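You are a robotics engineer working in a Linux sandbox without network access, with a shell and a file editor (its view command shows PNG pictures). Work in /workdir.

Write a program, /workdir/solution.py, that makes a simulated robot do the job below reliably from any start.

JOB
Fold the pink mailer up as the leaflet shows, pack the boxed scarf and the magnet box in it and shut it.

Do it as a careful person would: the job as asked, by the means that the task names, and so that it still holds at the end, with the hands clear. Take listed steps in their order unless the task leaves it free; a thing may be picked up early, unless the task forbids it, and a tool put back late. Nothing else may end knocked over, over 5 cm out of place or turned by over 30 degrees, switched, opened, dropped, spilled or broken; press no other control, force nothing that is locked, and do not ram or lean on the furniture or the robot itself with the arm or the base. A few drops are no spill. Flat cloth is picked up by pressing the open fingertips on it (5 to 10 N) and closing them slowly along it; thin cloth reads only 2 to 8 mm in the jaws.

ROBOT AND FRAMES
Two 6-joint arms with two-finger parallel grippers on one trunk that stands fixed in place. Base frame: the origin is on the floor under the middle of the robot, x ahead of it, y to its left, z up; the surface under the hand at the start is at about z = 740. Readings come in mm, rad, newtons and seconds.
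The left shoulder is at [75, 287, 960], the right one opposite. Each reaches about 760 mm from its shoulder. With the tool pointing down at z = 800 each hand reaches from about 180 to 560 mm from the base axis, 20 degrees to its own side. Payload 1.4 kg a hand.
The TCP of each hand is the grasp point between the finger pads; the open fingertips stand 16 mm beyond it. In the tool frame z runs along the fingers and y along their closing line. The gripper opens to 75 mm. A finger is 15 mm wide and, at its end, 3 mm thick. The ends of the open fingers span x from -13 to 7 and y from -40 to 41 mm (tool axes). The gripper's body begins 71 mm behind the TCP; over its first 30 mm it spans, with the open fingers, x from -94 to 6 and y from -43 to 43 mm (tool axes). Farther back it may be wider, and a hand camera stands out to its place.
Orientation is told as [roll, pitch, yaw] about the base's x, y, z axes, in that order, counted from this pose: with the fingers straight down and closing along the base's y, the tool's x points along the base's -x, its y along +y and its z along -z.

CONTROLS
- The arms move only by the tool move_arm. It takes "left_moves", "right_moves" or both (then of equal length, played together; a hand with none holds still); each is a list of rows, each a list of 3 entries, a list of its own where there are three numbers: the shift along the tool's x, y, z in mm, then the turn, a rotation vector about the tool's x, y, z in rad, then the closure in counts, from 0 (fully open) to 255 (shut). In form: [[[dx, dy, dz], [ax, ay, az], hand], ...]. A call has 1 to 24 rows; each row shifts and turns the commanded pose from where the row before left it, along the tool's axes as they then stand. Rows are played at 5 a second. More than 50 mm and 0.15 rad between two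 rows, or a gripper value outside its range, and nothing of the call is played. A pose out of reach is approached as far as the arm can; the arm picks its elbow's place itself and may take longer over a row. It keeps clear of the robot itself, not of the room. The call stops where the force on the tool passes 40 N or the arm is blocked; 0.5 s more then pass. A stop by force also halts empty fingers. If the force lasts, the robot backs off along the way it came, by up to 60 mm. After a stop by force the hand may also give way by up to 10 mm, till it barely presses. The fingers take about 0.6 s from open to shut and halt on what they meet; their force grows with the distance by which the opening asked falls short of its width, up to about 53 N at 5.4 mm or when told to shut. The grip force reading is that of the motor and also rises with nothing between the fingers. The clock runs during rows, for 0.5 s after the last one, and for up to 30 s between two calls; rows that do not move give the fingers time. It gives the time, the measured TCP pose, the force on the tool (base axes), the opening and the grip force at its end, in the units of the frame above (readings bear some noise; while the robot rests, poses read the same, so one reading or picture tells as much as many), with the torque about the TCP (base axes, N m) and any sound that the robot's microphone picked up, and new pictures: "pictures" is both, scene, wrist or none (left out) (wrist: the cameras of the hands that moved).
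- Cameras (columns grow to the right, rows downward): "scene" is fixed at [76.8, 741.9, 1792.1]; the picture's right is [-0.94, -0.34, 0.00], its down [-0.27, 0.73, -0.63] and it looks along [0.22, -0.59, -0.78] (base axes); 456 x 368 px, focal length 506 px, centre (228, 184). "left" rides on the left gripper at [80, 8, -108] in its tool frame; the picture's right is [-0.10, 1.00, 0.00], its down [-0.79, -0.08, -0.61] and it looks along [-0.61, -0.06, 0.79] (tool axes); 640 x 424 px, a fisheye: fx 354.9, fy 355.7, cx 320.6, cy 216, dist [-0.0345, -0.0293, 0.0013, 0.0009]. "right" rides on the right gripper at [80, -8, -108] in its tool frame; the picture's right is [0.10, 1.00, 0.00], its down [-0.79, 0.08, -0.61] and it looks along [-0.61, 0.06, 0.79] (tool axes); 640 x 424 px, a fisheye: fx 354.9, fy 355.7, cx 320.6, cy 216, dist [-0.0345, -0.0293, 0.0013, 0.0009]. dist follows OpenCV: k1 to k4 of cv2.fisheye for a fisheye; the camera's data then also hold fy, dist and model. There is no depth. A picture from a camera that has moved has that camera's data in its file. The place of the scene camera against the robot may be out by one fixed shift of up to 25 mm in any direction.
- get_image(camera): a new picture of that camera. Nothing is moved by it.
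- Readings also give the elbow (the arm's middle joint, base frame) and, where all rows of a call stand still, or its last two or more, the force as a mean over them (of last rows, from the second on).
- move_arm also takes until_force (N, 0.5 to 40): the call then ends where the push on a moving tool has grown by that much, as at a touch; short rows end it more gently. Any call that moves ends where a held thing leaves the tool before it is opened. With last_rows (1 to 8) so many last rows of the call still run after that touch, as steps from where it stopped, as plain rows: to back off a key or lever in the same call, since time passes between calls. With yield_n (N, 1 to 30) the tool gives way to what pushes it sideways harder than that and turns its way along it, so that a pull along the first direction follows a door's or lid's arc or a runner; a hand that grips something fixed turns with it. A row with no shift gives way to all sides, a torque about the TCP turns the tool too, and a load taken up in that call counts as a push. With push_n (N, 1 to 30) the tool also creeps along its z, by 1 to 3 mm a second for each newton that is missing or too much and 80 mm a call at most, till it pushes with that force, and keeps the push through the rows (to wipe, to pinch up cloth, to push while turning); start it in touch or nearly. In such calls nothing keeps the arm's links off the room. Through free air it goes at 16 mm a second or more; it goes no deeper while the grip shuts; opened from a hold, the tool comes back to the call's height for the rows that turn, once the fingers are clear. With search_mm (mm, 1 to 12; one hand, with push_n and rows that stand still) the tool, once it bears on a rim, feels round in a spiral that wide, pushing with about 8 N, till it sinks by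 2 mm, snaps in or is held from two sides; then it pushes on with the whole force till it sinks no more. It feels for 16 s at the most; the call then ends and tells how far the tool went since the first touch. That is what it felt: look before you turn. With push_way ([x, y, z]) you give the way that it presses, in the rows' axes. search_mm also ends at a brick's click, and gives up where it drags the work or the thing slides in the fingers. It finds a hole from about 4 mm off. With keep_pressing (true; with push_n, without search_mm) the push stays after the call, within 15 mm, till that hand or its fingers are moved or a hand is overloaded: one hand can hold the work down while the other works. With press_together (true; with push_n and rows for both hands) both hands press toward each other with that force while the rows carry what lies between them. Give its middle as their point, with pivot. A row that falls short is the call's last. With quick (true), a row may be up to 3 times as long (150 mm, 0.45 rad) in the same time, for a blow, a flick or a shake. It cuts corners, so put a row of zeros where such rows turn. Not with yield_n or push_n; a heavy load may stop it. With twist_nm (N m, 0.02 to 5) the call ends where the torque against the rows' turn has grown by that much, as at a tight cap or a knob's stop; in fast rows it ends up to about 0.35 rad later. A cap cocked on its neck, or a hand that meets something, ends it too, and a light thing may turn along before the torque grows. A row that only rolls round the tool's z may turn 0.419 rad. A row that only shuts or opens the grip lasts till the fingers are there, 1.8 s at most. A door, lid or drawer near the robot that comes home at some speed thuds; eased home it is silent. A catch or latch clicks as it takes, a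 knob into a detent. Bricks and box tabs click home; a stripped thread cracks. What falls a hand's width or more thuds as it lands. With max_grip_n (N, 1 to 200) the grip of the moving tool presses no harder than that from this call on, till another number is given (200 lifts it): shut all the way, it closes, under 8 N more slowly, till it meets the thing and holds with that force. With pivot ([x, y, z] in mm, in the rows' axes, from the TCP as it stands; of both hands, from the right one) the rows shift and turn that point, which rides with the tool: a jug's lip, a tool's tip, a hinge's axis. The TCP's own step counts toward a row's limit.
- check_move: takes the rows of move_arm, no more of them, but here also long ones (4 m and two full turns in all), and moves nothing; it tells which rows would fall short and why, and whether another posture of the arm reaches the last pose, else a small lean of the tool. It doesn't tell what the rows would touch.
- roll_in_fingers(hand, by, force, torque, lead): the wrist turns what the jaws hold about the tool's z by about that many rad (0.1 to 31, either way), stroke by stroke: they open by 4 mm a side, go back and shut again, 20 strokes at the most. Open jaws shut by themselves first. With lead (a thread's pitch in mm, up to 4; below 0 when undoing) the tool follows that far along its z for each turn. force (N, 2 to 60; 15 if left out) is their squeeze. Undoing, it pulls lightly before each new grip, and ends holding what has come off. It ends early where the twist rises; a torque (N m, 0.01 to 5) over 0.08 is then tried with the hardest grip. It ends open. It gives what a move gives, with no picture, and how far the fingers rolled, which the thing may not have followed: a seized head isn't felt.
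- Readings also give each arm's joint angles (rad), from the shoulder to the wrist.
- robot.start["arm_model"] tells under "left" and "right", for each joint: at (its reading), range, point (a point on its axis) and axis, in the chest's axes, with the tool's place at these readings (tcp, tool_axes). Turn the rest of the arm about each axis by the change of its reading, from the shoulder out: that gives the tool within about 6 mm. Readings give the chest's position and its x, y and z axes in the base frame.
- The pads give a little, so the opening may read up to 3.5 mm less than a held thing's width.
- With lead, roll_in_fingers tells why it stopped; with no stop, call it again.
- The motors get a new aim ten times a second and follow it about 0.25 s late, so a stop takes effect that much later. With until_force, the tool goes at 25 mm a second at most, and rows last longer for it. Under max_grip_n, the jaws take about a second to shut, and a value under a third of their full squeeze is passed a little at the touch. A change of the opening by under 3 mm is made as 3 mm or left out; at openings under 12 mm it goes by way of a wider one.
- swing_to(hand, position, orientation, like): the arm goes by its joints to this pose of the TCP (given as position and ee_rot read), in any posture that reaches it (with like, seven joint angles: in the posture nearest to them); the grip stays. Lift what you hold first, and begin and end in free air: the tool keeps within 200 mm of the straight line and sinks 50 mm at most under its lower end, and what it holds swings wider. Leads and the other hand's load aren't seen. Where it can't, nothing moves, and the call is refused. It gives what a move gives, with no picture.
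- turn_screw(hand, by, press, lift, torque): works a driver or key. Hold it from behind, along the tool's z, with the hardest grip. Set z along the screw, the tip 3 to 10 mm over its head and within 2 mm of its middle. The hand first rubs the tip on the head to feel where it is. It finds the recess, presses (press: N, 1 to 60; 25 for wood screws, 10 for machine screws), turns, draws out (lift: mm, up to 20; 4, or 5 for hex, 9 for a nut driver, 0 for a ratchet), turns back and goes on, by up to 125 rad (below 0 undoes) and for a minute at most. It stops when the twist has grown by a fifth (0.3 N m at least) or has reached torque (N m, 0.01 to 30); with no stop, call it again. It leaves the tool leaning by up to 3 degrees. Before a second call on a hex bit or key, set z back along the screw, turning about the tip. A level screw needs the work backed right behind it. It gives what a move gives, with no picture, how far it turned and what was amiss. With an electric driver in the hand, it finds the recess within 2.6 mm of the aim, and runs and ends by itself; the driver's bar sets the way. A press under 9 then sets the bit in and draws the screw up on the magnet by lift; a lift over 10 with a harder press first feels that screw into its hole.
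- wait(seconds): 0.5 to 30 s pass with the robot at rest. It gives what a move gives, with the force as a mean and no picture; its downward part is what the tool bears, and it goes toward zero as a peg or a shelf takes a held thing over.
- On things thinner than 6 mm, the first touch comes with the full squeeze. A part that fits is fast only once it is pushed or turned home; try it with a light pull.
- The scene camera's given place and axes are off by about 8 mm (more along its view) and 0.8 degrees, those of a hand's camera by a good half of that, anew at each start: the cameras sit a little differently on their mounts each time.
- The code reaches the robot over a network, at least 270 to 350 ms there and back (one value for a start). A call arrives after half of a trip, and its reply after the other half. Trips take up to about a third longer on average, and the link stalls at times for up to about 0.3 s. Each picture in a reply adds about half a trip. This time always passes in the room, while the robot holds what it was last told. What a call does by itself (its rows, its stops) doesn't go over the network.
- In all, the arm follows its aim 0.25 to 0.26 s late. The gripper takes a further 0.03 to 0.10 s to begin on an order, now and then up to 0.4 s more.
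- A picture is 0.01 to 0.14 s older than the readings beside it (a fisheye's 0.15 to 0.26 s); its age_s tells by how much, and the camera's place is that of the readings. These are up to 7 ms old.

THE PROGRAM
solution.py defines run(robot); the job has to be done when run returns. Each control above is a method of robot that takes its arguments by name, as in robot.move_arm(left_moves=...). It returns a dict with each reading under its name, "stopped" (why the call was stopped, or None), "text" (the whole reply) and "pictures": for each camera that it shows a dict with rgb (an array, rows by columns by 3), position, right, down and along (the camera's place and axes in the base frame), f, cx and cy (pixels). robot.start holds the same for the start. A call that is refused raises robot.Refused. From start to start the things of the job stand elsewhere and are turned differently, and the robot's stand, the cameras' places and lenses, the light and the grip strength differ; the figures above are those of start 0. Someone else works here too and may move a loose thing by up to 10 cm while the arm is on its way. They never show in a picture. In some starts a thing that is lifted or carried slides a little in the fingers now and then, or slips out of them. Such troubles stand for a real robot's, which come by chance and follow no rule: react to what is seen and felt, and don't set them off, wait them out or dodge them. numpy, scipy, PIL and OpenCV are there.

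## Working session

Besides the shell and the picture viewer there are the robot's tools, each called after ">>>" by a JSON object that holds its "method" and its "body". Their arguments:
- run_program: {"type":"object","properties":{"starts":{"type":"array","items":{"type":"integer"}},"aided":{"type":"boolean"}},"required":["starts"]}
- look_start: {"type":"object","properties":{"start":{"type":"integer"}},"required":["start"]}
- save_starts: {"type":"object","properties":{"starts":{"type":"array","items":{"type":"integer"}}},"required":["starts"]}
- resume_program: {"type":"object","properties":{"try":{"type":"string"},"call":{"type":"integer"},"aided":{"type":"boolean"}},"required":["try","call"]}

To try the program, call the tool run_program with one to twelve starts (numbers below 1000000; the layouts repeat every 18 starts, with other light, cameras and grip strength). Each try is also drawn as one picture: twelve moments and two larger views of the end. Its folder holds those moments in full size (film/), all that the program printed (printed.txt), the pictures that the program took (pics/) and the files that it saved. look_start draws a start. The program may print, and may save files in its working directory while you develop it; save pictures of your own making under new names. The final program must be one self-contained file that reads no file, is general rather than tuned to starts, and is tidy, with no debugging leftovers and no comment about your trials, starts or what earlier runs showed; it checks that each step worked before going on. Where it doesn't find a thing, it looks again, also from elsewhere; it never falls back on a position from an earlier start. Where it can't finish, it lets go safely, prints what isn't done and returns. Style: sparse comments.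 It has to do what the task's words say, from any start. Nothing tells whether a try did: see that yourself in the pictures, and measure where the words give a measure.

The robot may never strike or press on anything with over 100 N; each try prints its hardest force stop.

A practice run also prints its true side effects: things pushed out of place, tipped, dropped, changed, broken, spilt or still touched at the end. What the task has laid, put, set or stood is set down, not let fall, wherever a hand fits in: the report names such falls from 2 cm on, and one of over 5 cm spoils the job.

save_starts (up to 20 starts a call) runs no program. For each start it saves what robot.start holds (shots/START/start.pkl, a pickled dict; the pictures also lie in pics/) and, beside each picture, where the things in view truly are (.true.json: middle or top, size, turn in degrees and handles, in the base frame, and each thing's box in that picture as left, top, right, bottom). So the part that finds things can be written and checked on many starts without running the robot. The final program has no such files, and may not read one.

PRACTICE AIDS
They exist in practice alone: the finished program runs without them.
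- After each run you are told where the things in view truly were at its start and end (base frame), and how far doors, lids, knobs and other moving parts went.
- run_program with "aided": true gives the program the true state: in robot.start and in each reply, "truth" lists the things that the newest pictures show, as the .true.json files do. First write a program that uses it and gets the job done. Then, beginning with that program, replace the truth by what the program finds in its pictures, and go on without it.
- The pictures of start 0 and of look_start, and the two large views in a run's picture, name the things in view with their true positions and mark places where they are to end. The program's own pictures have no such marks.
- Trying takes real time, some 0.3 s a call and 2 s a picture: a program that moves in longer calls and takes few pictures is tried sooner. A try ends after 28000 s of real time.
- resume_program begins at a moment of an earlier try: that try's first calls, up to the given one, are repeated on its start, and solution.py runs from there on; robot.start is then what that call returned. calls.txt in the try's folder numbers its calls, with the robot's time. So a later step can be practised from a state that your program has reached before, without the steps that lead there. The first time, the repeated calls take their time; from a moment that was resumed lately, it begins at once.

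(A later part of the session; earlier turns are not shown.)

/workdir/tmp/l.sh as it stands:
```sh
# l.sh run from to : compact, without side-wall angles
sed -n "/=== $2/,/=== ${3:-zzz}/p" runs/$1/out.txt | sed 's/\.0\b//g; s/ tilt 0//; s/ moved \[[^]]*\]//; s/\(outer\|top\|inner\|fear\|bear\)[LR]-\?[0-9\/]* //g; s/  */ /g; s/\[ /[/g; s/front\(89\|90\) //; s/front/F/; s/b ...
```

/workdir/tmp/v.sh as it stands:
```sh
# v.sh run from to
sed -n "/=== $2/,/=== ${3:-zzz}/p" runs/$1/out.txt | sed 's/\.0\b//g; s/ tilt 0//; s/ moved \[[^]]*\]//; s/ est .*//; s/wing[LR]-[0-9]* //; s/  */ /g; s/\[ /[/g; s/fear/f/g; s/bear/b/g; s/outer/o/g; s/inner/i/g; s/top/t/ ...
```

```bash
cd /workdir && for s in 2 7; do echo "## $s"; W=190 sh tmp/l.sh 039_start$s s_seat s_centre | sed 's/WRONG //; s/ F \[[^]]*\]//; s/B89 //; s/w[LR]-[0-9]* //; s/lid-[0-9]* //' | head -24; done; grep -h 'inside ' runs/039_*/out.txt | grep -v tip | tr '\n' ';' | sed 's/  */ /g'
```

```text
## 2
=== s_seat call 316 t 636 lid-19
 q 1.00 318 l find boxed scarf [427.1 341.6 759.9] 81 true [441. 331. 749.] 79 in box [22.5 373.7 9. ]
 q 1.00 321 l find boxed scarf [427.5 343.2 757.3] 81 true [441. 331. 749.] 79 in box [22.5 373.7 9. ]
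 q 1.00 323 l find boxed scarf [428.6 339.9 756.9] 81 true [441. 331. 749.] 79 in box [22.5 373.7 9. ]
 328 l gripped tip [21.8 376.8 2.6] o 52.6 g 27.4 M [425,-43] 1
 332 l look 46/68 tip [6.1 -0.9 77. ] M [425,-43] 1 e[421. -38.] 2
 337 l down tip [2.5 0.9 6.3] o 52.6 g 27.5 M [425,-43] 1
 341 l look 58/68 tip [5.2 -0.4 74.5] M [425,-43] 1 e[419. -39.] 2
 342 l inside boxed scarf tip [5.2 -0.4 74.5] o 60.5 g 0.1 M [425,-43] 1
 inside 0.9841269841269841 [80.5 86.7 106.8]
 q 0.54 347 r find magnet box [394.8 -87.4 803.8] 93 true [411. -353. 748.] 70 in box [-19.4 -309.7 8. ]
 q 0.25 350 r find magnet box true [411. -353. 748.] 70 in box [-19.4 -309.7 8. ]
 q 0.50 353 r find magnet box [394.7 -88.3 804.3] 93 true [411. -353. 748.] 70 in box [-19.4 -309.7 8. ]
 q 0.20 356 r find magnet box true [411. -353. 748.] 70 in box [-19.4 -309.7 8. ]
 q 0.52 359 r find magnet box [394.6 -88.1 804.4] 93 true [411. -353. 748.] 70 in box [-19.4 -309.7 8. ]
 q 0.17 361 r find magnet box true [411. -353. 748.] 70 in box [-19.4 -309.7 8. ]
 q 0.91 364 r find magnet box [412.9 -349. 754.9] 71 true [411. -353. 748.] 70 in box [-19.4 -309.7 8. ]
 q 1.00 367 r find magnet box [414. -348.3 753.6] 71 true [411. -353. 748.] 70 in box [-19.4 -309.7 8. ]
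 q 0.21 369 r find magnet box true [411. -353. 748.] 70 in box [-19.4 -309.7 8. ]
 q 0.62 372 r find magnet box [395.9 -88.3 803.5] 92 true [411. -353. 748.] 70 in box [-19.4 -309.7 8. ]
 q 0.20 375 r find magnet box true [411. -353. 748.] 70 in box [-19.4 -309.7 8. ]
=== PACK FAILED the magnet box could not be packed
=== s_pack call 379 t 759 lid-19
 382 r look 208/222 tip [-22.9 85.5 83.3] M [425,-43] 1 e[422. -38.] 2
## 7
=== s_seat call 320 t 655 lid-17
 q 1.00 322 l find boxed scarf [426.1 229.4 755.5] 116 true [431. 229. 749.] 116 in box [-0.9 376.3 9. ]
 q 1.00 324 l find boxed scarf [425.2 227.6 754.3] 116 true [431. 229. 749.] 116 in box [-0.9 376.3 9. ]
 q 1.00 327 l find boxed scarf [425.3 225.1 755.6] 116 true [431. 229. 749.] 116 in box [-0.9 376.3 9. ]
 331 l gripped tip [2.6 371.9 1.5] o 52.4 g 30.2 M [445,-147] 2
 335 l look 46/110 NOTFOUND tip [6.6 -1.9 86.6] M [452,-172] 4 e[441. -147.] 3
 340 l down tip [7.1 -4.1 39. ] o 52.6 g 31.2 M [448,-169] 6
 344 l look 113/142 tip [8.2 29.1 64.4] M [447,-168] 6 e[437. -174.] 6
 345 l inside boxed scarf tip [8.2 29.1 64.4] o 60.6 g 0.1 M [447,-168] 6
 inside 0.14285714285714285 [80.1 78.8 85.5]
 q 0.00 350 l find boxed scarf true [456. -149. 752.] 95 in box [10.9 18. 12. ]
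 q 0.01 353 r find boxed scarf true [456. -149. 752.] 95 in box [10.9 18. 12. ]
 q 0.00 356 l find boxed scarf true [456. -149. 752.] 95 in box [10.9 18. 12. ]
 q -0.04 359 r find boxed scarf true [456. -149. 752.] 95 in box [10.9 18. 12. ]
 q -0.04 362 l find boxed scarf true [456. -149. 752.] 95 in box [10.9 18. 12. ]
 q -0.49 365 r find boxed scarf true [456. -149. 752.] 95 in box [10.9 18. 12. ]
=== PACK FAILED the boxed scarf is nowhere to be seen
=== s_pack call 369 t 743 lid-17
 372 r look 207/220 tip [-20.6 86.8 87.9] M [447,-168] 6 e[446. -170.] 7
 377 r wall held tip [-10. 85.4 47.3] o 8.7 g 53.2 M [447,-168] 6
 ! 380 right hand out of reach,approached as far as the arm can: row 5 (row 5: the arm would meet the other arm; short by 12 mm and 0 rad)
 ! 381 right hand out of reach,approached as far as the arm can: row 1 (row 1: the arm would meet the other arm; short by 22 mm and 0.07 rad)
 ! 382 right hand out of reach,approached as far as the arm can: row 1 (row 1: the arm would meet the other arm; short by 19 mm and 0.052 rad)
 387 r look 238/302 tip [-19.1 179.9 117.4] M [420,-10] 0 e[416. -13.] 1
 inside 0.7142857142857143 [78.5 80.3 92.7]; inside 0.06349206349206349 [187.4 154.4 124.9]; inside 0.9047619047619048 [54.9 59.3 70.9]; inside 0.9682539682539683 [123.4 110.2 97.7]; inside 0.9841269841269841 [65.6 71.3 87.5]; inside 1.0 [148.5 132.7 116.8]; inside 1.0 [62.1 70.7 88.6]; inside 1.0 [125.8 118. 109.7]; inside 0.9841269841269841 [ 80.5 86.7 106.8]; inside 1.0 [64.3 68.7 89.4]; inside 1.0 [148.3 136.3 129.4]; inside 0.14285714285714285 [80.1 78.8 85.5]; inside 0.9047619047619048 [75.2 82.2 94.7]; inside 0.9206349206349206 [150.7 130.7 110.1];
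```

```bash
cd /workdir && W=130 sh tmp/v.sh 039_start12 s_front | sed 's/ tip \[[^]]*\]//; s/ o [0-9.]* g [0-9.]*//' | grep -v 'File\|~~' | head -22;  W=130 sh tmp/v.sh 039_start16 s_ears1 | sed 's/ tip \[[^]]*\]//; s/ o [0-9.]* g [0-9.]*//' | grep -v 'File\|~~' | head -32
```

```text
=== s_F call 141 t 285 fR-22 front90 bR-14 B75 bL-6 wingL-16
 143 r look 144/168 WRONG fL-8/-1 fR-22 F90 bR-14 B75 bL-6 M [403,-29] 1
 149 l look 307/352 fR-22 F90 bR-14 B75 bL-6 M [403,-28] 1
 151 l look 134/178 fR-22 F90 bR-14 B75 bL-6 M [403,-28] 1
 157 l swept F [2.3,-1,-1] fR-22 F80 fL171 bR-14 B75 bL-6 M [404,-28] 1
 161 l look 345/405 fR-22 F78 fL101 bR-14 B75 bL-6 M [404,-28] 1
 163 l nudged F [8.4,-0.7,-1.1] fR-22 F78 fL101 bR-14 B69 bL-6 M [404,-28] 1
 166 l look 326/376 fR-22 F78 fL101 bR-14 B69 bL-6 M [404,-28] 1
 168 l nudged F [7.8,0.1,-0.4] fR-22 F78 fL101 bR-13 B67 bL-6 lid-2 M [405,-28] 1
 171 l look 322/376 fR-22 F78 fL101 bR-13 B67 bL-6 lid-2 M [405,-27] 1
 173 l nudged F [7.4,-1,0.2] fR-22 F78 fL101 bR-12 B66 bL-6 lid-2 M [405,-27] 1
 176 l look 314/359 fR-22 F78 fL101 bR-12 B66 bL-6 lid-2 M [405,-27] 1
 178 l nudged F [6.5,0.3,-1.4] fR-22 F78 fL101 bR-11 B66 bL-6 lid-2 M [406,-27] 1
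 181 l look 318/369 fR-22 F78 fL101 bR-11 B66 bL-6 lid-2 M [406,-27] 1
 183 l nudged F [8.8,-0.6,-1] fR-22 F78 fL101 bR-11 B66 bL-6 lid-2 M [406,-27] 1
 186 l look 324/374 fR-22 F78 fL101 bR-11 B66 bL-6 lid-2 M [406,-27] 1
 188 l nudged F [8.9,-0.2,-0.2] fR-22 F78 fL101 bR-11 B66 bL-6 lid-2 M [406,-27] 1
 191 l look 324/368 WRONG wingL-10/-16 fR-22 F78 fL101 bR-11 B66 bL-6 lid-2 M [406,-26] 1
 193 l nudged F [7.7,-0.8,-0.9] fR-22 F78 fL101 bR-11 B66 bL-6 lid-2 M [407,-26] 1
 196 l look 318/366 WRONG wingL-9/-16 fR-22 F78 fL101 bR-11 B66 bL-6 lid-2 M [407,-26] 1
 198 l nudged F [8.8,-0.3,-1.1] fR-22 F78 fL101 bR-11 B66 bL-6 lid-2 M [407,-26] 1
 201 l look 318/367 WRONG wingL-9/-16 fR-22 F78 fL101 bR-11 B66 bL-6 lid-2 M [407,-26] 1
=== s_ears1 call 164 t 329 fR-24 F76 fL103 bR-12 B71 bL92 wingL-23
 166 l look 190/218 fR-24 F76 fL103 bR-12 B71 bL92 M [414,-86] 6
 172 r look 218/271 WRONG fL103/90 fR-24 F76 fL90 bR-12 B71 bL92 M [414,-86] 6
 174 r nudged F [-4.9,-0.9,2] fR12 F92 fL90 bR-12 B71 bL92 M [414,-86] 6
 177 r look 256/302 WRONG fL103/90 fR-21/3 fR3 F90 fL90 bR-12 B71 bL92 M [415,-87] 6
 179 r look 126/176 WRONG fL103/90 fR-21/3 fR3 F90 fL90 bR-12 B71 bL92 M [415,-87] 6
 186 r swept F [5.8,-1.5,-3.9] fR144 F80 fL90 bR-12 B71 bL92 M [415,-87] 6
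 190 r look 225/266 WRONG fL101/90 fR85 F80 fL90 bR-12 B71 bL92 M [415,-87] 6
 192 r look 141/157 WRONG fL101/90 fR85 F80 fL90 bR-12 B71 bL92 M [415,-87] 6
 200 r swept F [3.9,-1.1,-4.1] fR150 F78 fL90 bR-12 B71 bL92 M [416,-87] 6
 204 r look 260/301 WRONG fL99/90 fR89 F78 fL90 bR-12 B71 bL92 M [416,-88] 6
 206 r nudged F [8.8,0.3,-0.3] fR89 F78 fL90 bR-12 B92 bL92 wingR7 lid5 M [416,-88] 6
 209 r look 256/306 WRONG fL98/90 fR89 F78 fL90 bR-12 B87 bL92 M [416,-88] 6
 211 r look 92/108 WRONG fL98/90 fR89 F78 fL90 bR-12 B87 bL92 M [416,-88] 6
 220 r swept F [-5.1,-1.5,1.8] fR89 F78 fL86 bR113 B38 bL92 M [419,-88] 7
 224 r look 186/318 WRONG fL97/86 bR70/58 fR89 F78 fL86 bR58 B53 bL92 M [420,-89] 8
 226 r nudged F [9.9,0.3,0.3] fR89 F78 fL86 bR58 B91 bL92 wingR2 M [420,-89] 7
 229 r look 234/278 WRONG fL94/86 fR89 F78 fL86 bR58 B74 bL92 M [420,-89] 7
 231 r look 90/102 WRONG fL94/86 fR89 F78 fL86 bR58 B74 bL92 M [420,-89] 7
 238 r swept F [-6.6,-2.5,3.6] fR89 F78 fL84 bR103 B28 bL92 M [421,-89] 8
 242 r look 121/296 NOTFOUND WRONG fL94/84 B80/40 bR70/58 fR89 F79 fL84 bR58 back40 bL92 M [421,-89] 8
 244 r look 224/296 WRONG fL99/84 bR70/58 fR89 F79 fL84 bR58 B40 bL92 M [421,-89] 8
 246 r nudged F [9.2,0.1,0.6] fR89 F79 fL83 bR59 B91 bL92 wingR3 M [422,-90] 8
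 249 r look 246/311 WRONG fL107/83 fR89 F79 fL83 bR59 B61 bL92 M [422,-90] 8
 251 r nudged F [9.7,0.2,-0.1] fR89 F79 fL83 bR59 B91 bL92 wingR3 M [422,-90] 8
 254 r look 240/306 WRONG fL109/83 fR89 F79 fL83 bR59 B61 bL92 M [422,-90] 8
 256 r nudged F [9.7,-0.6,-0.6] fR89 F79 fL83 bR59 B92 bL92 wingR3 M [422,-90] 8
 259 r look 236/302 WRONG fL111/82 fR89 F79 fL82 bR59 B61 bL92 M [422,-90] 8
 261 r nudged F [9.8,-0.9,-0.8] fR89 F79 fL82 bR59 B92 bL92 wingR3 M [423,-91] 8
 264 r look 234/302 WRONG fL111/82 fR89 F79 fL82 bR59 B61 bL92 M [423,-91] 8
 266 r nudged F [8.9,0.3,0.4] fR89 F79 fL82 bR59 B92 bL92 wingR3 M [423,-91] 8
TraceB (most recent call last):
```

```bash
cd /workdir && ls && ls dev tmp | head -150 && wc -l dev/*.py
```

```text
dev
mk.sh
pics
runs
shots
solution.py
start0
tmp
dev:
base1.py
cam.py
clear.py
dev.py
ev.py
exp.py
eye.py
film.py
flt.sh
fork.py
hdr.py
ids.py
job.py
kin.py
model.py
off.py
old
rep.py
rig.py
sheet.py
sim.py
track0.py
try.py
two.sh
var.py
x1.py
x10.py
x2.py
x3.py
x4.py
x5.py
x6.py
x7.py
x8.py
x9.py

tmp:
a.png
a.txt
b.png
b.txt
ba.py
c.txt
c1.py
c2.py
cl.sh
con.py
d.txt
d1.py
d2.py
dbg.py
ev.pkl
ev.py
ev2.py
film_a.pkl
film_b.pkl
film_c.pkl
film_d.pkl
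film_g14.pkl
film_g30.pkl
fing.py
foot.py
fr.py
h.py
hand.py
job_024.py
job_036.py
kin.py
kp.py
l.sh
lg.sh
o1.txt
o2.txt
ov.py
poses003.pkl
q.py
r1.py
reach.py
reg.txt
rig_036.py
s1.py
s2.py
scenes0.png
scenes1.png
seq.py
st.pkl
st2.pkl
st_a_s_b90.pkl
st_a_s_back.pkl
st_a_s_bear.pkl
st_a_s_blift.pkl
st_a_s_bover.pkl
st_a_s_bwedge.pkl
st_a_s_centre.pkl
st_a_s_crease.pkl
st_a_s_ears1.pkl
st_a_s_ears2.pkl
st_a_s_f90.pkl
st_a_s_fear.pkl
st_a_s_flift.pkl
st_a_s_fover.pkl
st_a_s_front.pkl
st_a_s_in.pkl
st_a_s_lower.pkl
st_a_s_nudge.pkl
st_a_s_pack.pkl
st_a_s_seat.pkl
st_a_s_shut.pkl
st_a_s_side.pkl
st_a_s_side1.pkl
st_a_s_side2.pkl
st_a_s_slide.pkl
st_a_s_square.pkl
st_a_s_survey.pkl
st_a_s_tuck.pkl
st_a_s_wing.pkl
st_a_s_wings.pkl
st_b_s_back.pkl
st_b_s_centre.pkl
st_b_s_crease.pkl
st_b_s_ears1.pkl
st_b_s_ears2.pkl
st_b_s_fear.pkl
st_b_s_flift.pkl
st_b_s_fover.pkl
st_b_s_front.pkl
st_b_s_in.pkl
st_b_s_lower.pkl
st_b_s_nudge.pkl
st_b_s_pack.pkl
st_b_s_seat.pkl
st_b_s_shut.pkl
st_b_s_side1.pkl
st_b_s_side2.pkl
st_b_s_square.pkl
st_b_s_survey.pkl
st_b_s_tuck.pkl
st_b_s_wings.pkl
st_c_s_back.pkl
st_c_s_centre.pkl
st_c_s_crease.pkl
st_c_s_ears1.pkl
st_c_s_ears2.pkl
st_c_s_fover.pkl
st_c_s_front.pkl
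st_c_s_in.pkl
st_c_s_lower.pkl
st_c_s_nudge.pkl
st_c_s_pack.pkl
    63 dev/base1.py
    33 dev/cam.py
    54 dev/clear.py
   127 dev/dev.py
    15 dev/ev.py
    47 dev/exp.py
   342 dev/eye.py
     6 dev/film.py
    27 dev/fork.py
    13 dev/hdr.py
     4 dev/ids.py
   689 dev/job.py
    93 dev/kin.py
    55 dev/model.py
     8 dev/off.py
    14 dev/rep.py
   287 dev/rig.py
    13 dev/sheet.py
   207 dev/sim.py
    85 dev/track0.py
     9 dev/try.py
    29 dev/var.py
    25 dev/x1.py
     5 dev/x10.py
    64 dev/x2.py
    80 dev/x3.py
    89 dev/x4.py
    65 dev/x5.py
    70 dev/x6.py
    28 dev/x7.py
    47 dev/x8.py
    30 dev/x9.py
  2723 total
```

```bash
cd /workdir && cat dev/job.py | sed -n 1,420p
```

```text
WORK_X = 408
CARRY_LEAN = 12


def span(a, b, step):
    return np.linspace(a, b, 1 + max(1, math.ceil(abs(b - a) / step)))


def along(table, t):
    """The columns of a table of rows, interpolated at t on its first column."""
    table = np.array(table, float)
    return [np.interp(t, table[:, 0], column) for column in table.T[1:]]


def wall_axes(end, wall, ear=0):
    """Up a wall (end: -1 front, 1 back), out along its ear, and the ear's inward normal."""
    (c, s), (C, S) = cs(wall), cs(ear)
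    inward, side = vec(-end * s, 0, c), vec(0, 1, 0)
    return vec(end * c, 0, s), C * side + S * inward, C * inward - S * side


def ear_point(end, wall, ear, up, out, off=0):
    u, d, n = wall_axes(end, wall, ear)
    return vec(WALL_X * end, EAR_Y, CARD / 2) + up * u + out * d - off * n


def ear_pinch(end, table, wall, camera_up=False, opening=0):
    """The tool on an ear; the table's rows are wall angle, ear angle, slant of the fingers, up and out."""
    ear, slant, up, out = along(table, wall)
    u, d, _ = wall_axes(end, wall, ear)
    c, s = cs(slant)
    return tool(ear_point(end, wall, ear, up, out), -(c * d + s * u), (c * u - s * d) * (1 if camera_up else -1),
                TIP + [0, max(0, opening / 2 - 2), 0])


BACK_ARC = [(0, 42, -5, 38, 23), (20, 42, 10, 38, 23), (58, 38, 28, 38, 24), (80, 15, 29, 39, 24),
            (100, -15, 29, 39, 24), (130, -24, 29, 39, 24), (158, -35, 29, 39, 24)]
FRONT_LIFT = [(0, 42, 0, 38, 16), (30, 42, 18, 39, 16), (70, 28, 42, 41, 16), (95, 12, 46, 42, 16)]
FRONT_ARC = [(50, 20, 32, 38, 14), (70, 15, 32, 38, 14), (95, -10, 32, 38, 14), (130, -22, 32, 38, 14),
             (165, -38, 32, 37, 14)]
EAR_LIFT = [(6, 0), (14, 1), (24, 5), (32, 9.5), (38, 15)]
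SIDE_LIFT = [(6, 0), (14, 0), (34, -2), (48, 2), (58, 8), (70, 16), (82, 27)]
# ear angle, then the tool's ahead, inward and camera bearing
SWEEP = {-1: [(-25, 25, 34, 247), (20, 25, 27, 245), (60, 20, 26, 243), (100, 10, 26, 240), (150, -11, 28, 249)],
         1: [(-50, -2, 28, 208), (20, -2, 30, 232), (50, 13, 36, 240), (100, 25, 42, 243), (150, 35, 44, 246)]}
# the inner fingertip's x, y and z, the tool's ahead and inward lean and the opening
RAISE = [(-13, 199, 7, 27, 38, 0), (-13, 192, 20, 27, 38, 0), (-13, 181, 41, 27, 38, 0), (-13, 163, 63, 27, 38, 14),
         (-13, 141, 79, 27, 36, 40), (-13, 119, 89, 27, 34, 64), (-13, 96, 94, 27, 32, 64), (-13, 76, 91, 27, 32, 64)]
ROLL = [(-13, 62, 83, 27, 32, 64), (-13, 53, 71, 27, 30, 64), (-13, 50, 57, 27, 24, 62), (-13, 53, 44, 27, 16, 54),
        (-13, 60, 32, 27, 12, 42), (-9, 62, 21, 30, 6, 36), (-6, 65, 13, 31, 0, 30)]
REROLL = [(-13, 100, 94, 27, 32, 75), (-13, 60, 84, 27, 32, 75), (-13, 30, 78, 27, 32, 75), (-13, 35, 60, 27, 25, 64),
          (-13, 42, 44, 27, 16, 54), (-13, 54, 32, 27, 12, 42), *ROLL[-2:]]
PINCH = [(-6, 70, 15, 31, 0, 22), (-6, 74, 19, 31, 0, 17), (-6, 77.5, 24, 31, 0, 13)]
WALL, EAR = {-1: 'front', 1: 'back'}, {-1: 'fear', 1: 'bear'}
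ITEMS = {'boxed scarf': (120, 54, 18), 'magnet box': (72, 46, 16)}


def astride(x, y, z, ahead=27, inward=0, opening=0):
    return pose((x, y, z), ahead, inward, 180, TIP - [0, opening / 2, 0])


def flap(name, back, lid, angle):
    """A flap of the lid as a frame: origin on its crease, x along the lid, y outward, z into the box."""
    F = fold({'back': back, 'lid': lid, name: angle})[name]
    origin = {'wingL': (115.3, WING_Y), 'tuck': (219.7, 0), 'lid': (115.3, 0)}[name]
    return F @ frame(p=[*origin, CARD / 2])


def flap_pinch(F, x, y, slant):
    c, s = cs(slant)
    return F @ tool((x, y, 0), vec(-c, -s, 0), vec(-s, c, 0))


class Job(Rig):
    def survey(self):
        self.mailer = frame(p=(WORK_X, 0, TABLE))
        views = [View(picture) for picture in self.robot.start['pictures'].values()]
        move, _ = seek([Shade(view, inv(self.mailer) @ view.pose) for view in views], self.angles, 210, (-24, 0, 24))
        self.mailer = self.mailer @ move
        self.calibrate()

    def calibrate(self):
        over = pose((-30, 110, 110), 10, 15, 180)
        shots = {arm: [] for arm in self.arms}
        for opening in (75, 0):
            self.go({arm: [over] for arm in self.arms}, opening=opening, still=4)
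            for arm in self.arms:
                shots[arm].append((self.picture(arm), arm.opening))
        for arm in self.arms:
            arm.lens = find_lens(arm.s, shots[arm])
            self.look(arm)

    def park(self, *arms):
        self.go({arm: [pose((-50, 220, 130), 10, 20, 150)] for arm in arms}, still=1)
        for arm in arms:
            arm.resync()

    def inspect(self, arm, *mishaps):
        """Look at the whole mailer from above one side; failing that, from elsewhere and for any fold."""
        for point, camera in (((0, 190, 120), 170), ((-40, 210, 170), 160), ((-70, 150, 190), 185)):
            arm.go(pose(point, 5, 30, camera), still=1)
            arm.resync()
            if self.look(arm, *mishaps):
                return
            self.spread, self.drift = {c: max(spread, 20) for c, spread in self.spread.items()}, 40
        raise Trouble('the mailer is not to be seen')

    def hold(self, arm, x, y, ahead, inward, camera, force=20, short=0):
        """Press the floor down; short keeps the wrist in front of the upright lid on the way there."""
        def at(z, short=0):
            return pose((x - short, y, z), ahead, inward, camera)
        arm.go(shifted(at(105, short), (-15, 40, 0)), at(80, short), at(20, short), at(20), opening=0, still=2)
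        self.look(arm)
        arm.settle(at(9), tries=1, near=2)
        for less in (0, 3, 6):
            arm.press(5, rows=4)
            if arm.press(force - less, rows=6, keep_pressing=True):
                return
        raise Trouble('the mailer could not be held down')

    def unhold(self, arm):
        arm.rise(20)
        T = arm.pose()
        arm.go(shifted(T, (-10, 10, 70)), shifted(T, (-25, 90, 95)))
        self.park(arm)

    def pry(self, arm, x, edge, lift, ahead, preload, opening, **expected):
        """Lift a flap off the table by the friction of one finger pad on its cut edge; lift has rows of up, inward."""
        def at(gap, z):
            return pose((x, edge + gap, z), ahead, 7, 188, vec(7, opening / 2, 14.5))
        arm.go(at(25, 85), at(16, 60), at(14, 20), opening=opening, still=2)
        self.look(arm)
        arm.settle(at(8, 10), near=2)
        arm.go(at(7, 3), step=5)
        arm.press(7, rows=7)
        self.note(arm, 'down', False)
        arm.press(3, by=(0, apply(at(-preload, 0), TIP)[1] - arm.tip()[1], 0), rows=6)
        self.note(arm, 'preloaded', False)
        inward, top = self.mailer[:3, 1] * -arm.s, lift[-1][0]
        path = [shifted(arm.aim, inward * along(lift, up)[0] + UP * up) for up in span(6, top, 3.5)]
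        self.play({arm: [(T, arm.grip) for T in path + path[-1:]]})
        self.note(arm, 'pried')
        arm.sag = np.zeros(6)
        arm.go(at(14, top + 2), still=1)
        arm.level(0)
        arm.expect(**expected)
        self.look(arm)

    def pry_ear(self, arm, end):
        for preload in (15, 21, 27, 21):
            if arm.angle(EAR[end]) > 10:
                return
            self.pry(arm, end * 80, 134.5, EAR_LIFT, 18 if end > 0 else 5, preload, 75, **{EAR[end]: (12, 9)})
        if arm.angle(EAR[end]) < 10:
            raise Trouble('an ear would not lift off the table')

    def scoop_ear(self, arm, end, at):
        """Pinch an ear of a wall that lies flat, one finger sliding in under it."""
        self.pry_ear(arm, end)
        T = at(0, 36)
        arm.go(shifted(T, (0, 62, 40)), opening=36)
        arm.settle(shifted(T, (0, 45, -3)), 1)
        self.look(arm)
        low = UP * (4 - apply(T, TIP + [0, 16, 0])[2])
        arm.settle(shifted(T, low + (0, 36, 0)), 1)
        arm.go(shifted(T, low + (0, 12, 0)), shifted(T, (0, -2, -1)), step=8, still=1)
        arm.go(*[at(0, o) for o in (29, 22, 15, 8)], opening=(29, 22, 15, 8), still=1)
        arm.set_grip(0, rows=4, max_grip_n=25)
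        self.note(arm, 'grip')

    def pinch_ear(self, arm, T):
        arm.go(shifted(T, -T[:3, 2] * 70), opening=34)
        arm.settle(shifted(T, -T[:3, 2] * 45), 1)
        self.look(arm)
        arm.go(T, step=10, still=1)
        arm.set_grip(0, rows=4, max_grip_n=200)
        self.note(arm, 'grip')

    def turn(self, arm, at, *stops):
        """Carry the pinched ear round through these wall angles; False as soon as the fingers are empty."""
        for a, b in zip(stops, stops[1:]):
            if arm.opening > 1:
                arm.go(*[at(t) for t in span(a, b, 4)[1:]], still=1)
                self.note(arm, f'turn {b}', False)
        return arm.opening > 1

    def let_go(self, arm, end, wall, ear):
        """wall, ear: the angles that they should spring back to."""
        held, T, self.drift = arm.opening > 1, arm.pose(), 15
        arm.set_grip(26, max_grip_n=200)
        arm.go(shifted(T, -T[:3, 2] * 50 + (0, 10, 5)), still=1)
        arm.expect(**{WALL[end]: (wall, 10) if held else (40, 25), EAR[end]: (ear, 10 if held else 20)})
        self.look(arm)
        arm.go(shifted(T, -T[:3, 2] * 70 + (-15, 35, 20)))

    def push_blank(self, end, x):
        """Both hands push on the side panels' edges at this end till the mailer's middle is at x, square."""
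        def at(gap, z):
            return pose((end * (49.7 + gap), 186, z), 0, 33, 90)
        self.go({arm: [shifted(at(12, 70), (0, 25, 0)), at(12, 16)] for arm in self.arms}, opening=0, still=2)
        for arm in self.arms:
            self.look(arm)
            arm.settle(at(12, 5), tries=1, near=2)
        goal = frame(p=[x, self.mailer[1, 3], TABLE])
        way = {arm: goal @ arm.own(at(1.5, 0)) for arm in self.arms}
        self.press({arm: np.zeros(3) for arm in self.arms}, 2, rows=4)
        for gain in (1, 1.2):
            by = {arm: (apply(way[arm], TIP) - apply(arm.in_base(), TIP)) * [gain, 0, 0] for arm in self.arms}
            self.press(by, 2, rows=3 + int(max(abs(b[0]) for b in by.values()) / 8))
        self.press({arm: vec(end * 16, 0, 0) for arm in self.arms}, 1, rows=3)
        self.mailer = goal
        for arm in self.arms:
            arm.rise(15)
        self.go({arm: [shifted(at(15, 70), (0, 25, 0))] for arm in self.arms}, still=1)
        for arm in self.arms:
            self.look(arm)

    def square(self, slack=12, nearer_only=False):
        x, yaw = self.mailer[0, 3], math.degrees(math.asin(self.mailer[1, 0]))
        ahead = 186 * abs(cs(yaw)[1])
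        if x > WORK_X + slack or abs(yaw) > slack / 2.4:
            self.push_blank(1, min(WORK_X, x - ahead))
        if self.mailer[0, 3] < WORK_X - slack and not nearer_only:
            self.push_blank(-1, WORK_X)

    def back_wall(self, arm):
        """Fold the wall far past upright and keep it there a while, so that it stays up."""
        def at(wall, opening=0):
            tilt, yaw = along([(60, 0, 0), (80, 2, 0), (105, 2, 0), (125, 0, 4), (155, 0, 12)], wall)
            return frame(rz(yaw) @ rx(tilt), UP * 1.5 * tilt) @ ear_pinch(1, BACK_ARC, wall, False, opening)
        for _ in range(4):
            self.park(arm)
            self.hold(arm.other, -8, 42, 18, 20, 90)
            start = self.angles['back'] if self.angles['back'] > 20 else 0
            if start:
                self.pinch_ear(arm, at(start))
            else:
                self.scoop_ear(arm, 1, at)
            if self.turn(arm, at, start, max(start, 40), max(start, 65)):
                arm.set_grip(0, max_grip_n=200)
            held = self.turn(arm, at, max(start, 65), 92)
            self.unhold(arm.other)
            if held:
                self.mailer = frame(p=[WORK_X, self.mailer[1, 3], TABLE])
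                arm.go(at(100), step=10)
            if self.turn(arm, at, 100, 140, 162):
                self.robot.wait(seconds=10)
            self.turn(arm, at, 162, 97)
            arm.expect(wing=(-10, 12), tuck=(5, 12), front=(2, 5))
            arm.other.expect(bear=(-15, 10))
            self.let_go(arm, 1, 89, -10)
            self.park(*self.arms)
            self.square()
            if self.angles['back'] > 68:
                return
        raise Trouble('the back wall would not stay up')

    def front_wall(self, arm):
        """Lift the wall with one grip on its ear, then fold it far past upright with another."""
        def lifting(wall, opening=0):
            return ear_pinch(-1, FRONT_LIFT, wall, True, opening)

        def over(wall):
            return ear_pinch(-1, FRONT_ARC, wall)
        self.hold(arm.other, 14, 52, 5, 25, 76, short=58)
        for _ in range(6):
            if self.angles['front'] < 22:
                self.scoop_ear(arm, -1, lifting)
                self.turn(arm, lifting, 0, 60, 96, 65)
                self.let_go(arm, -1, 40, 15)
            else:
                start = max(self.angles['front'], 50)
                arm.go(pose((-90, 170, 110), 10, 35, 150))
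                self.pinch_ear(arm, over(start))
                if self.turn(arm, over, start, 120, 157):
                    self.robot.wait(seconds=10)
                self.turn(arm, over, 157, 97)
                arm.other.expect(fear=(-20, 10))
                self.let_go(arm, -1, 89, -10)
            if self.angles['front'] > 72:
                self.park(arm)
                self.unhold(arm.other)
                return self.square(slack=24)
        raise Trouble('the front wall would not stay up')

    def hold_floor(self, arm):
        self.hold(arm, -14, 51, 9, 23, 91)

    def sweep_ear(self, arm, end, last):
        def at(angle):
            lean = along([(0, self.angles[WALL[end]]), (40, 86), (100, 86), (160, 78)], angle)[0]
            return pose(ear_point(end, lean, angle, 19, 32, 4.5), *along(SWEEP[end], angle))
        first = min(arm.angle(EAR[end]), 20) - 30
        wide = shifted(at(first), (end * 8, 42, 8))
        arm.go(pose((end * 25, 190, 110), 5, 28, 240), shifted(wide, (0, 20, 55)), wide, opening=0, still=2)
        self.look(arm)
        arm.settle(shifted(at(first), (end * 6, 26, 0)), tries=1, near=3)
        arm.go(*[at(t) for t in span(first, last, 10)], step=12, still=1)
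        if last > 150:
            arm.settle(at(last), near=2.5)
            self.robot.wait(seconds=4)
        self.note(arm, 'swept')
        arm.go(*[at(a) for a in span(last, 60, 14)[1:]])
        arm.go(shifted(at(60), (0, 45, 30)), shifted(at(60), (-10 * end, 65, 75)))
        arm.expect(**{EAR[end]: (70, 27), WALL[end]: (80, 7)})

    def nudge(self, arm, end):
        """Push a wall upright from outside, the back one by the lid's wing."""
        def at(angle):
            if end < 0:
                return pose(ear_point(-1, angle, 0, 42, -12, 4.5), 22, 25, 245)
            F = fold({**self.angles, 'back': angle, 'wingL': arm.angle('wing')})
            return pose(apply(F['wingL'], [176, 113, -3]), -3, 42, 95)
        first = self.angles['back'] - 10 if end > 0 else self.angles['front'] - 22
        arm.go(pose((0, 200, 140), 5, 30, 170), shifted(at(first), (0, 55, 35)), at(first), opening=0, still=1)
        arm.go(*[at(a) for a in span(first, 97, 6)], step=10, still=1)
        self.note(arm, 'nudged', False)
        arm.go(*[at(a) for a in span(97, 68, 6)], shifted(at(68), (0, 55, 35)), step=15)
        arm.expect(**{WALL[end]: (87, 6)})

    def fold_ears(self, arm, upright=0, square=85):
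        """Get one side's ears in at right angles, and the front and back walls at least this upright."""
        swept = []
        for tries in range(12):
            self.inspect(arm)
            ears = [end for end in EAR if arm.angle(EAR[end]) < square - swept.count(end)]
            walls = [end for end in ears[:1] or WALL if self.angles[WALL[end]] < (76 if ears else upright) - tries / 2]
            if walls:
                self.nudge(arm, walls[0])
            elif ears:
                lightly = arm.angle(EAR[ears[0]]) > 60 and ears[0] not in swept
                self.sweep_ear(arm, ears[0], 135 if lightly else 160)
                swept.append(ears[0])
            else:
                return
        raise Trouble('the ears would not stay folded in')

    def lift_side(self, arm):
        for preload in (21, 25, 21, 29, 25, 18, 29, 25, 0):
            if 2 * arm.angle('outer') + arm.angle('top') + arm.angle('inner') > 6:
                return
            if preload:
                self.pry(arm, -6, 214.7, SIDE_LIFT, 22, preload, 56, outer=(0, 2), top=(9, 7), inner=(0, 2))
        raise Trouble('a side would not lift off the table')

    def follow(self, arm, rows, step=10):
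        arm.go(*[astride(*row) for row in rows], opening=[row[-1] for row in rows], step=step, still=1)
        self.note(arm, 'roll', False)

    def raise_side(self, arm):
        """One finger slides under the side and pushes it up against the ears."""
        for square in (85, 89, 91, 91):
            self.fold_ears(arm, 84, square)
            self.lift_side(arm)
            arm.go(astride(-13, 238, 60, 27, 25), astride(-13, 232, 16, 27, 38), opening=0, still=2)
            self.look(arm)
            arm.settle(astride(-13, 224, 7, 27, 38), 1)
            self.follow(arm, RAISE)
            arm.expect(outer=(85, 7), top=(33, 9), inner=(6, 4))
            self.look(arm, dict(outer=55, top=65), dict(outer=16, top=75), dict(outer=0, top=10))
            if arm.angle('outer') > 68:
                return
            arm.go(shifted(arm.pose(), (-10, 35, 55)), step=15)
            arm.expect(outer=(arm.angle('outer') * .4, 12), top=(arm.angle('top') * .5, 14), inner=(2, 4))
        raise Trouble('a side wall would not rise')

    def fold_side(self, arm):
        """Roll the inner wall over the ears, start its tabs in their slots and press them home from the ridge."""
        self.raise_side(arm)
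        self.heard = ''
        for roll in (ROLL, REROLL, REROLL, REROLL, REROLL):
            self.follow(arm, roll)
            self.start_tabs(arm)
            arm.expect(outer=(90, 1), top=(78, 4), inner=(102, 4), fear=(90, 1), bear=(90, 1))
            self.over_ridge(arm, -28, 82, 17, 5, 2, dict(outer=52, top=53, inner=66))
            if arm.angle('outer') > 75:
                for force in (5, 11, 17, 22):
                    arm.press(force, rows=5 if force < 9 else 3)
                    self.note(arm, f'ridge {force}', False)
                arm.rise(18)
            if self.heard.count('click') > 1:
                return arm.expect(top=(86, 3), inner=(94, 3), front=(89, 2), back=(89, 2))
        raise Trouble('a side wall did not latch')

    def start_tabs(self, arm):
        """A light pinch brings the tabs over their slots, and sliding down the wall draws them in."""
        self.follow(arm, PINCH, 2)
        arm.set_grip(0, rows=5, max_grip_n=16)
        self.note(arm, 'pinched', False)
        if 6 < arm.opening < 12:
            self.mailer = self.mailer @ frame(p=(0, arm.s * (arm.tip()[1] - 84.7), 0))
            for force in (12, 20, 26):
                if 'click' not in self.heard and arm.tip()[2] > 7:
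                    arm.press(force, rows=5)
                    self.note(arm, f'slid {force}', False)
        self.leave_wall(arm)
        self.drift = 8

    def over_ridge(self, arm, x, y, ahead, inward, opening, *mishaps):
        def at(z):
            return pose((x, y, z), ahead, inward, 180)
        arm.go(at(82), opening=opening, still=2)
        self.look(arm, *mishaps)
        arm.settle(at(72))

    def take_wall(self, arm, z):
        def at(z):
            return astride(-12, 84.7, z)
        for _ in range(3):
            arm.go(at(84), opening=34, still=2)
            self.look(arm)
            arm.settle(at(76), 1)
            arm.go(at(z), step=15, still=1)
            arm.set_grip(0, rows=4, max_grip_n=200)
            self.note(arm, 'wall held')
            if 6 < arm.opening < 14:
                return
            self.leave_wall(arm)
```

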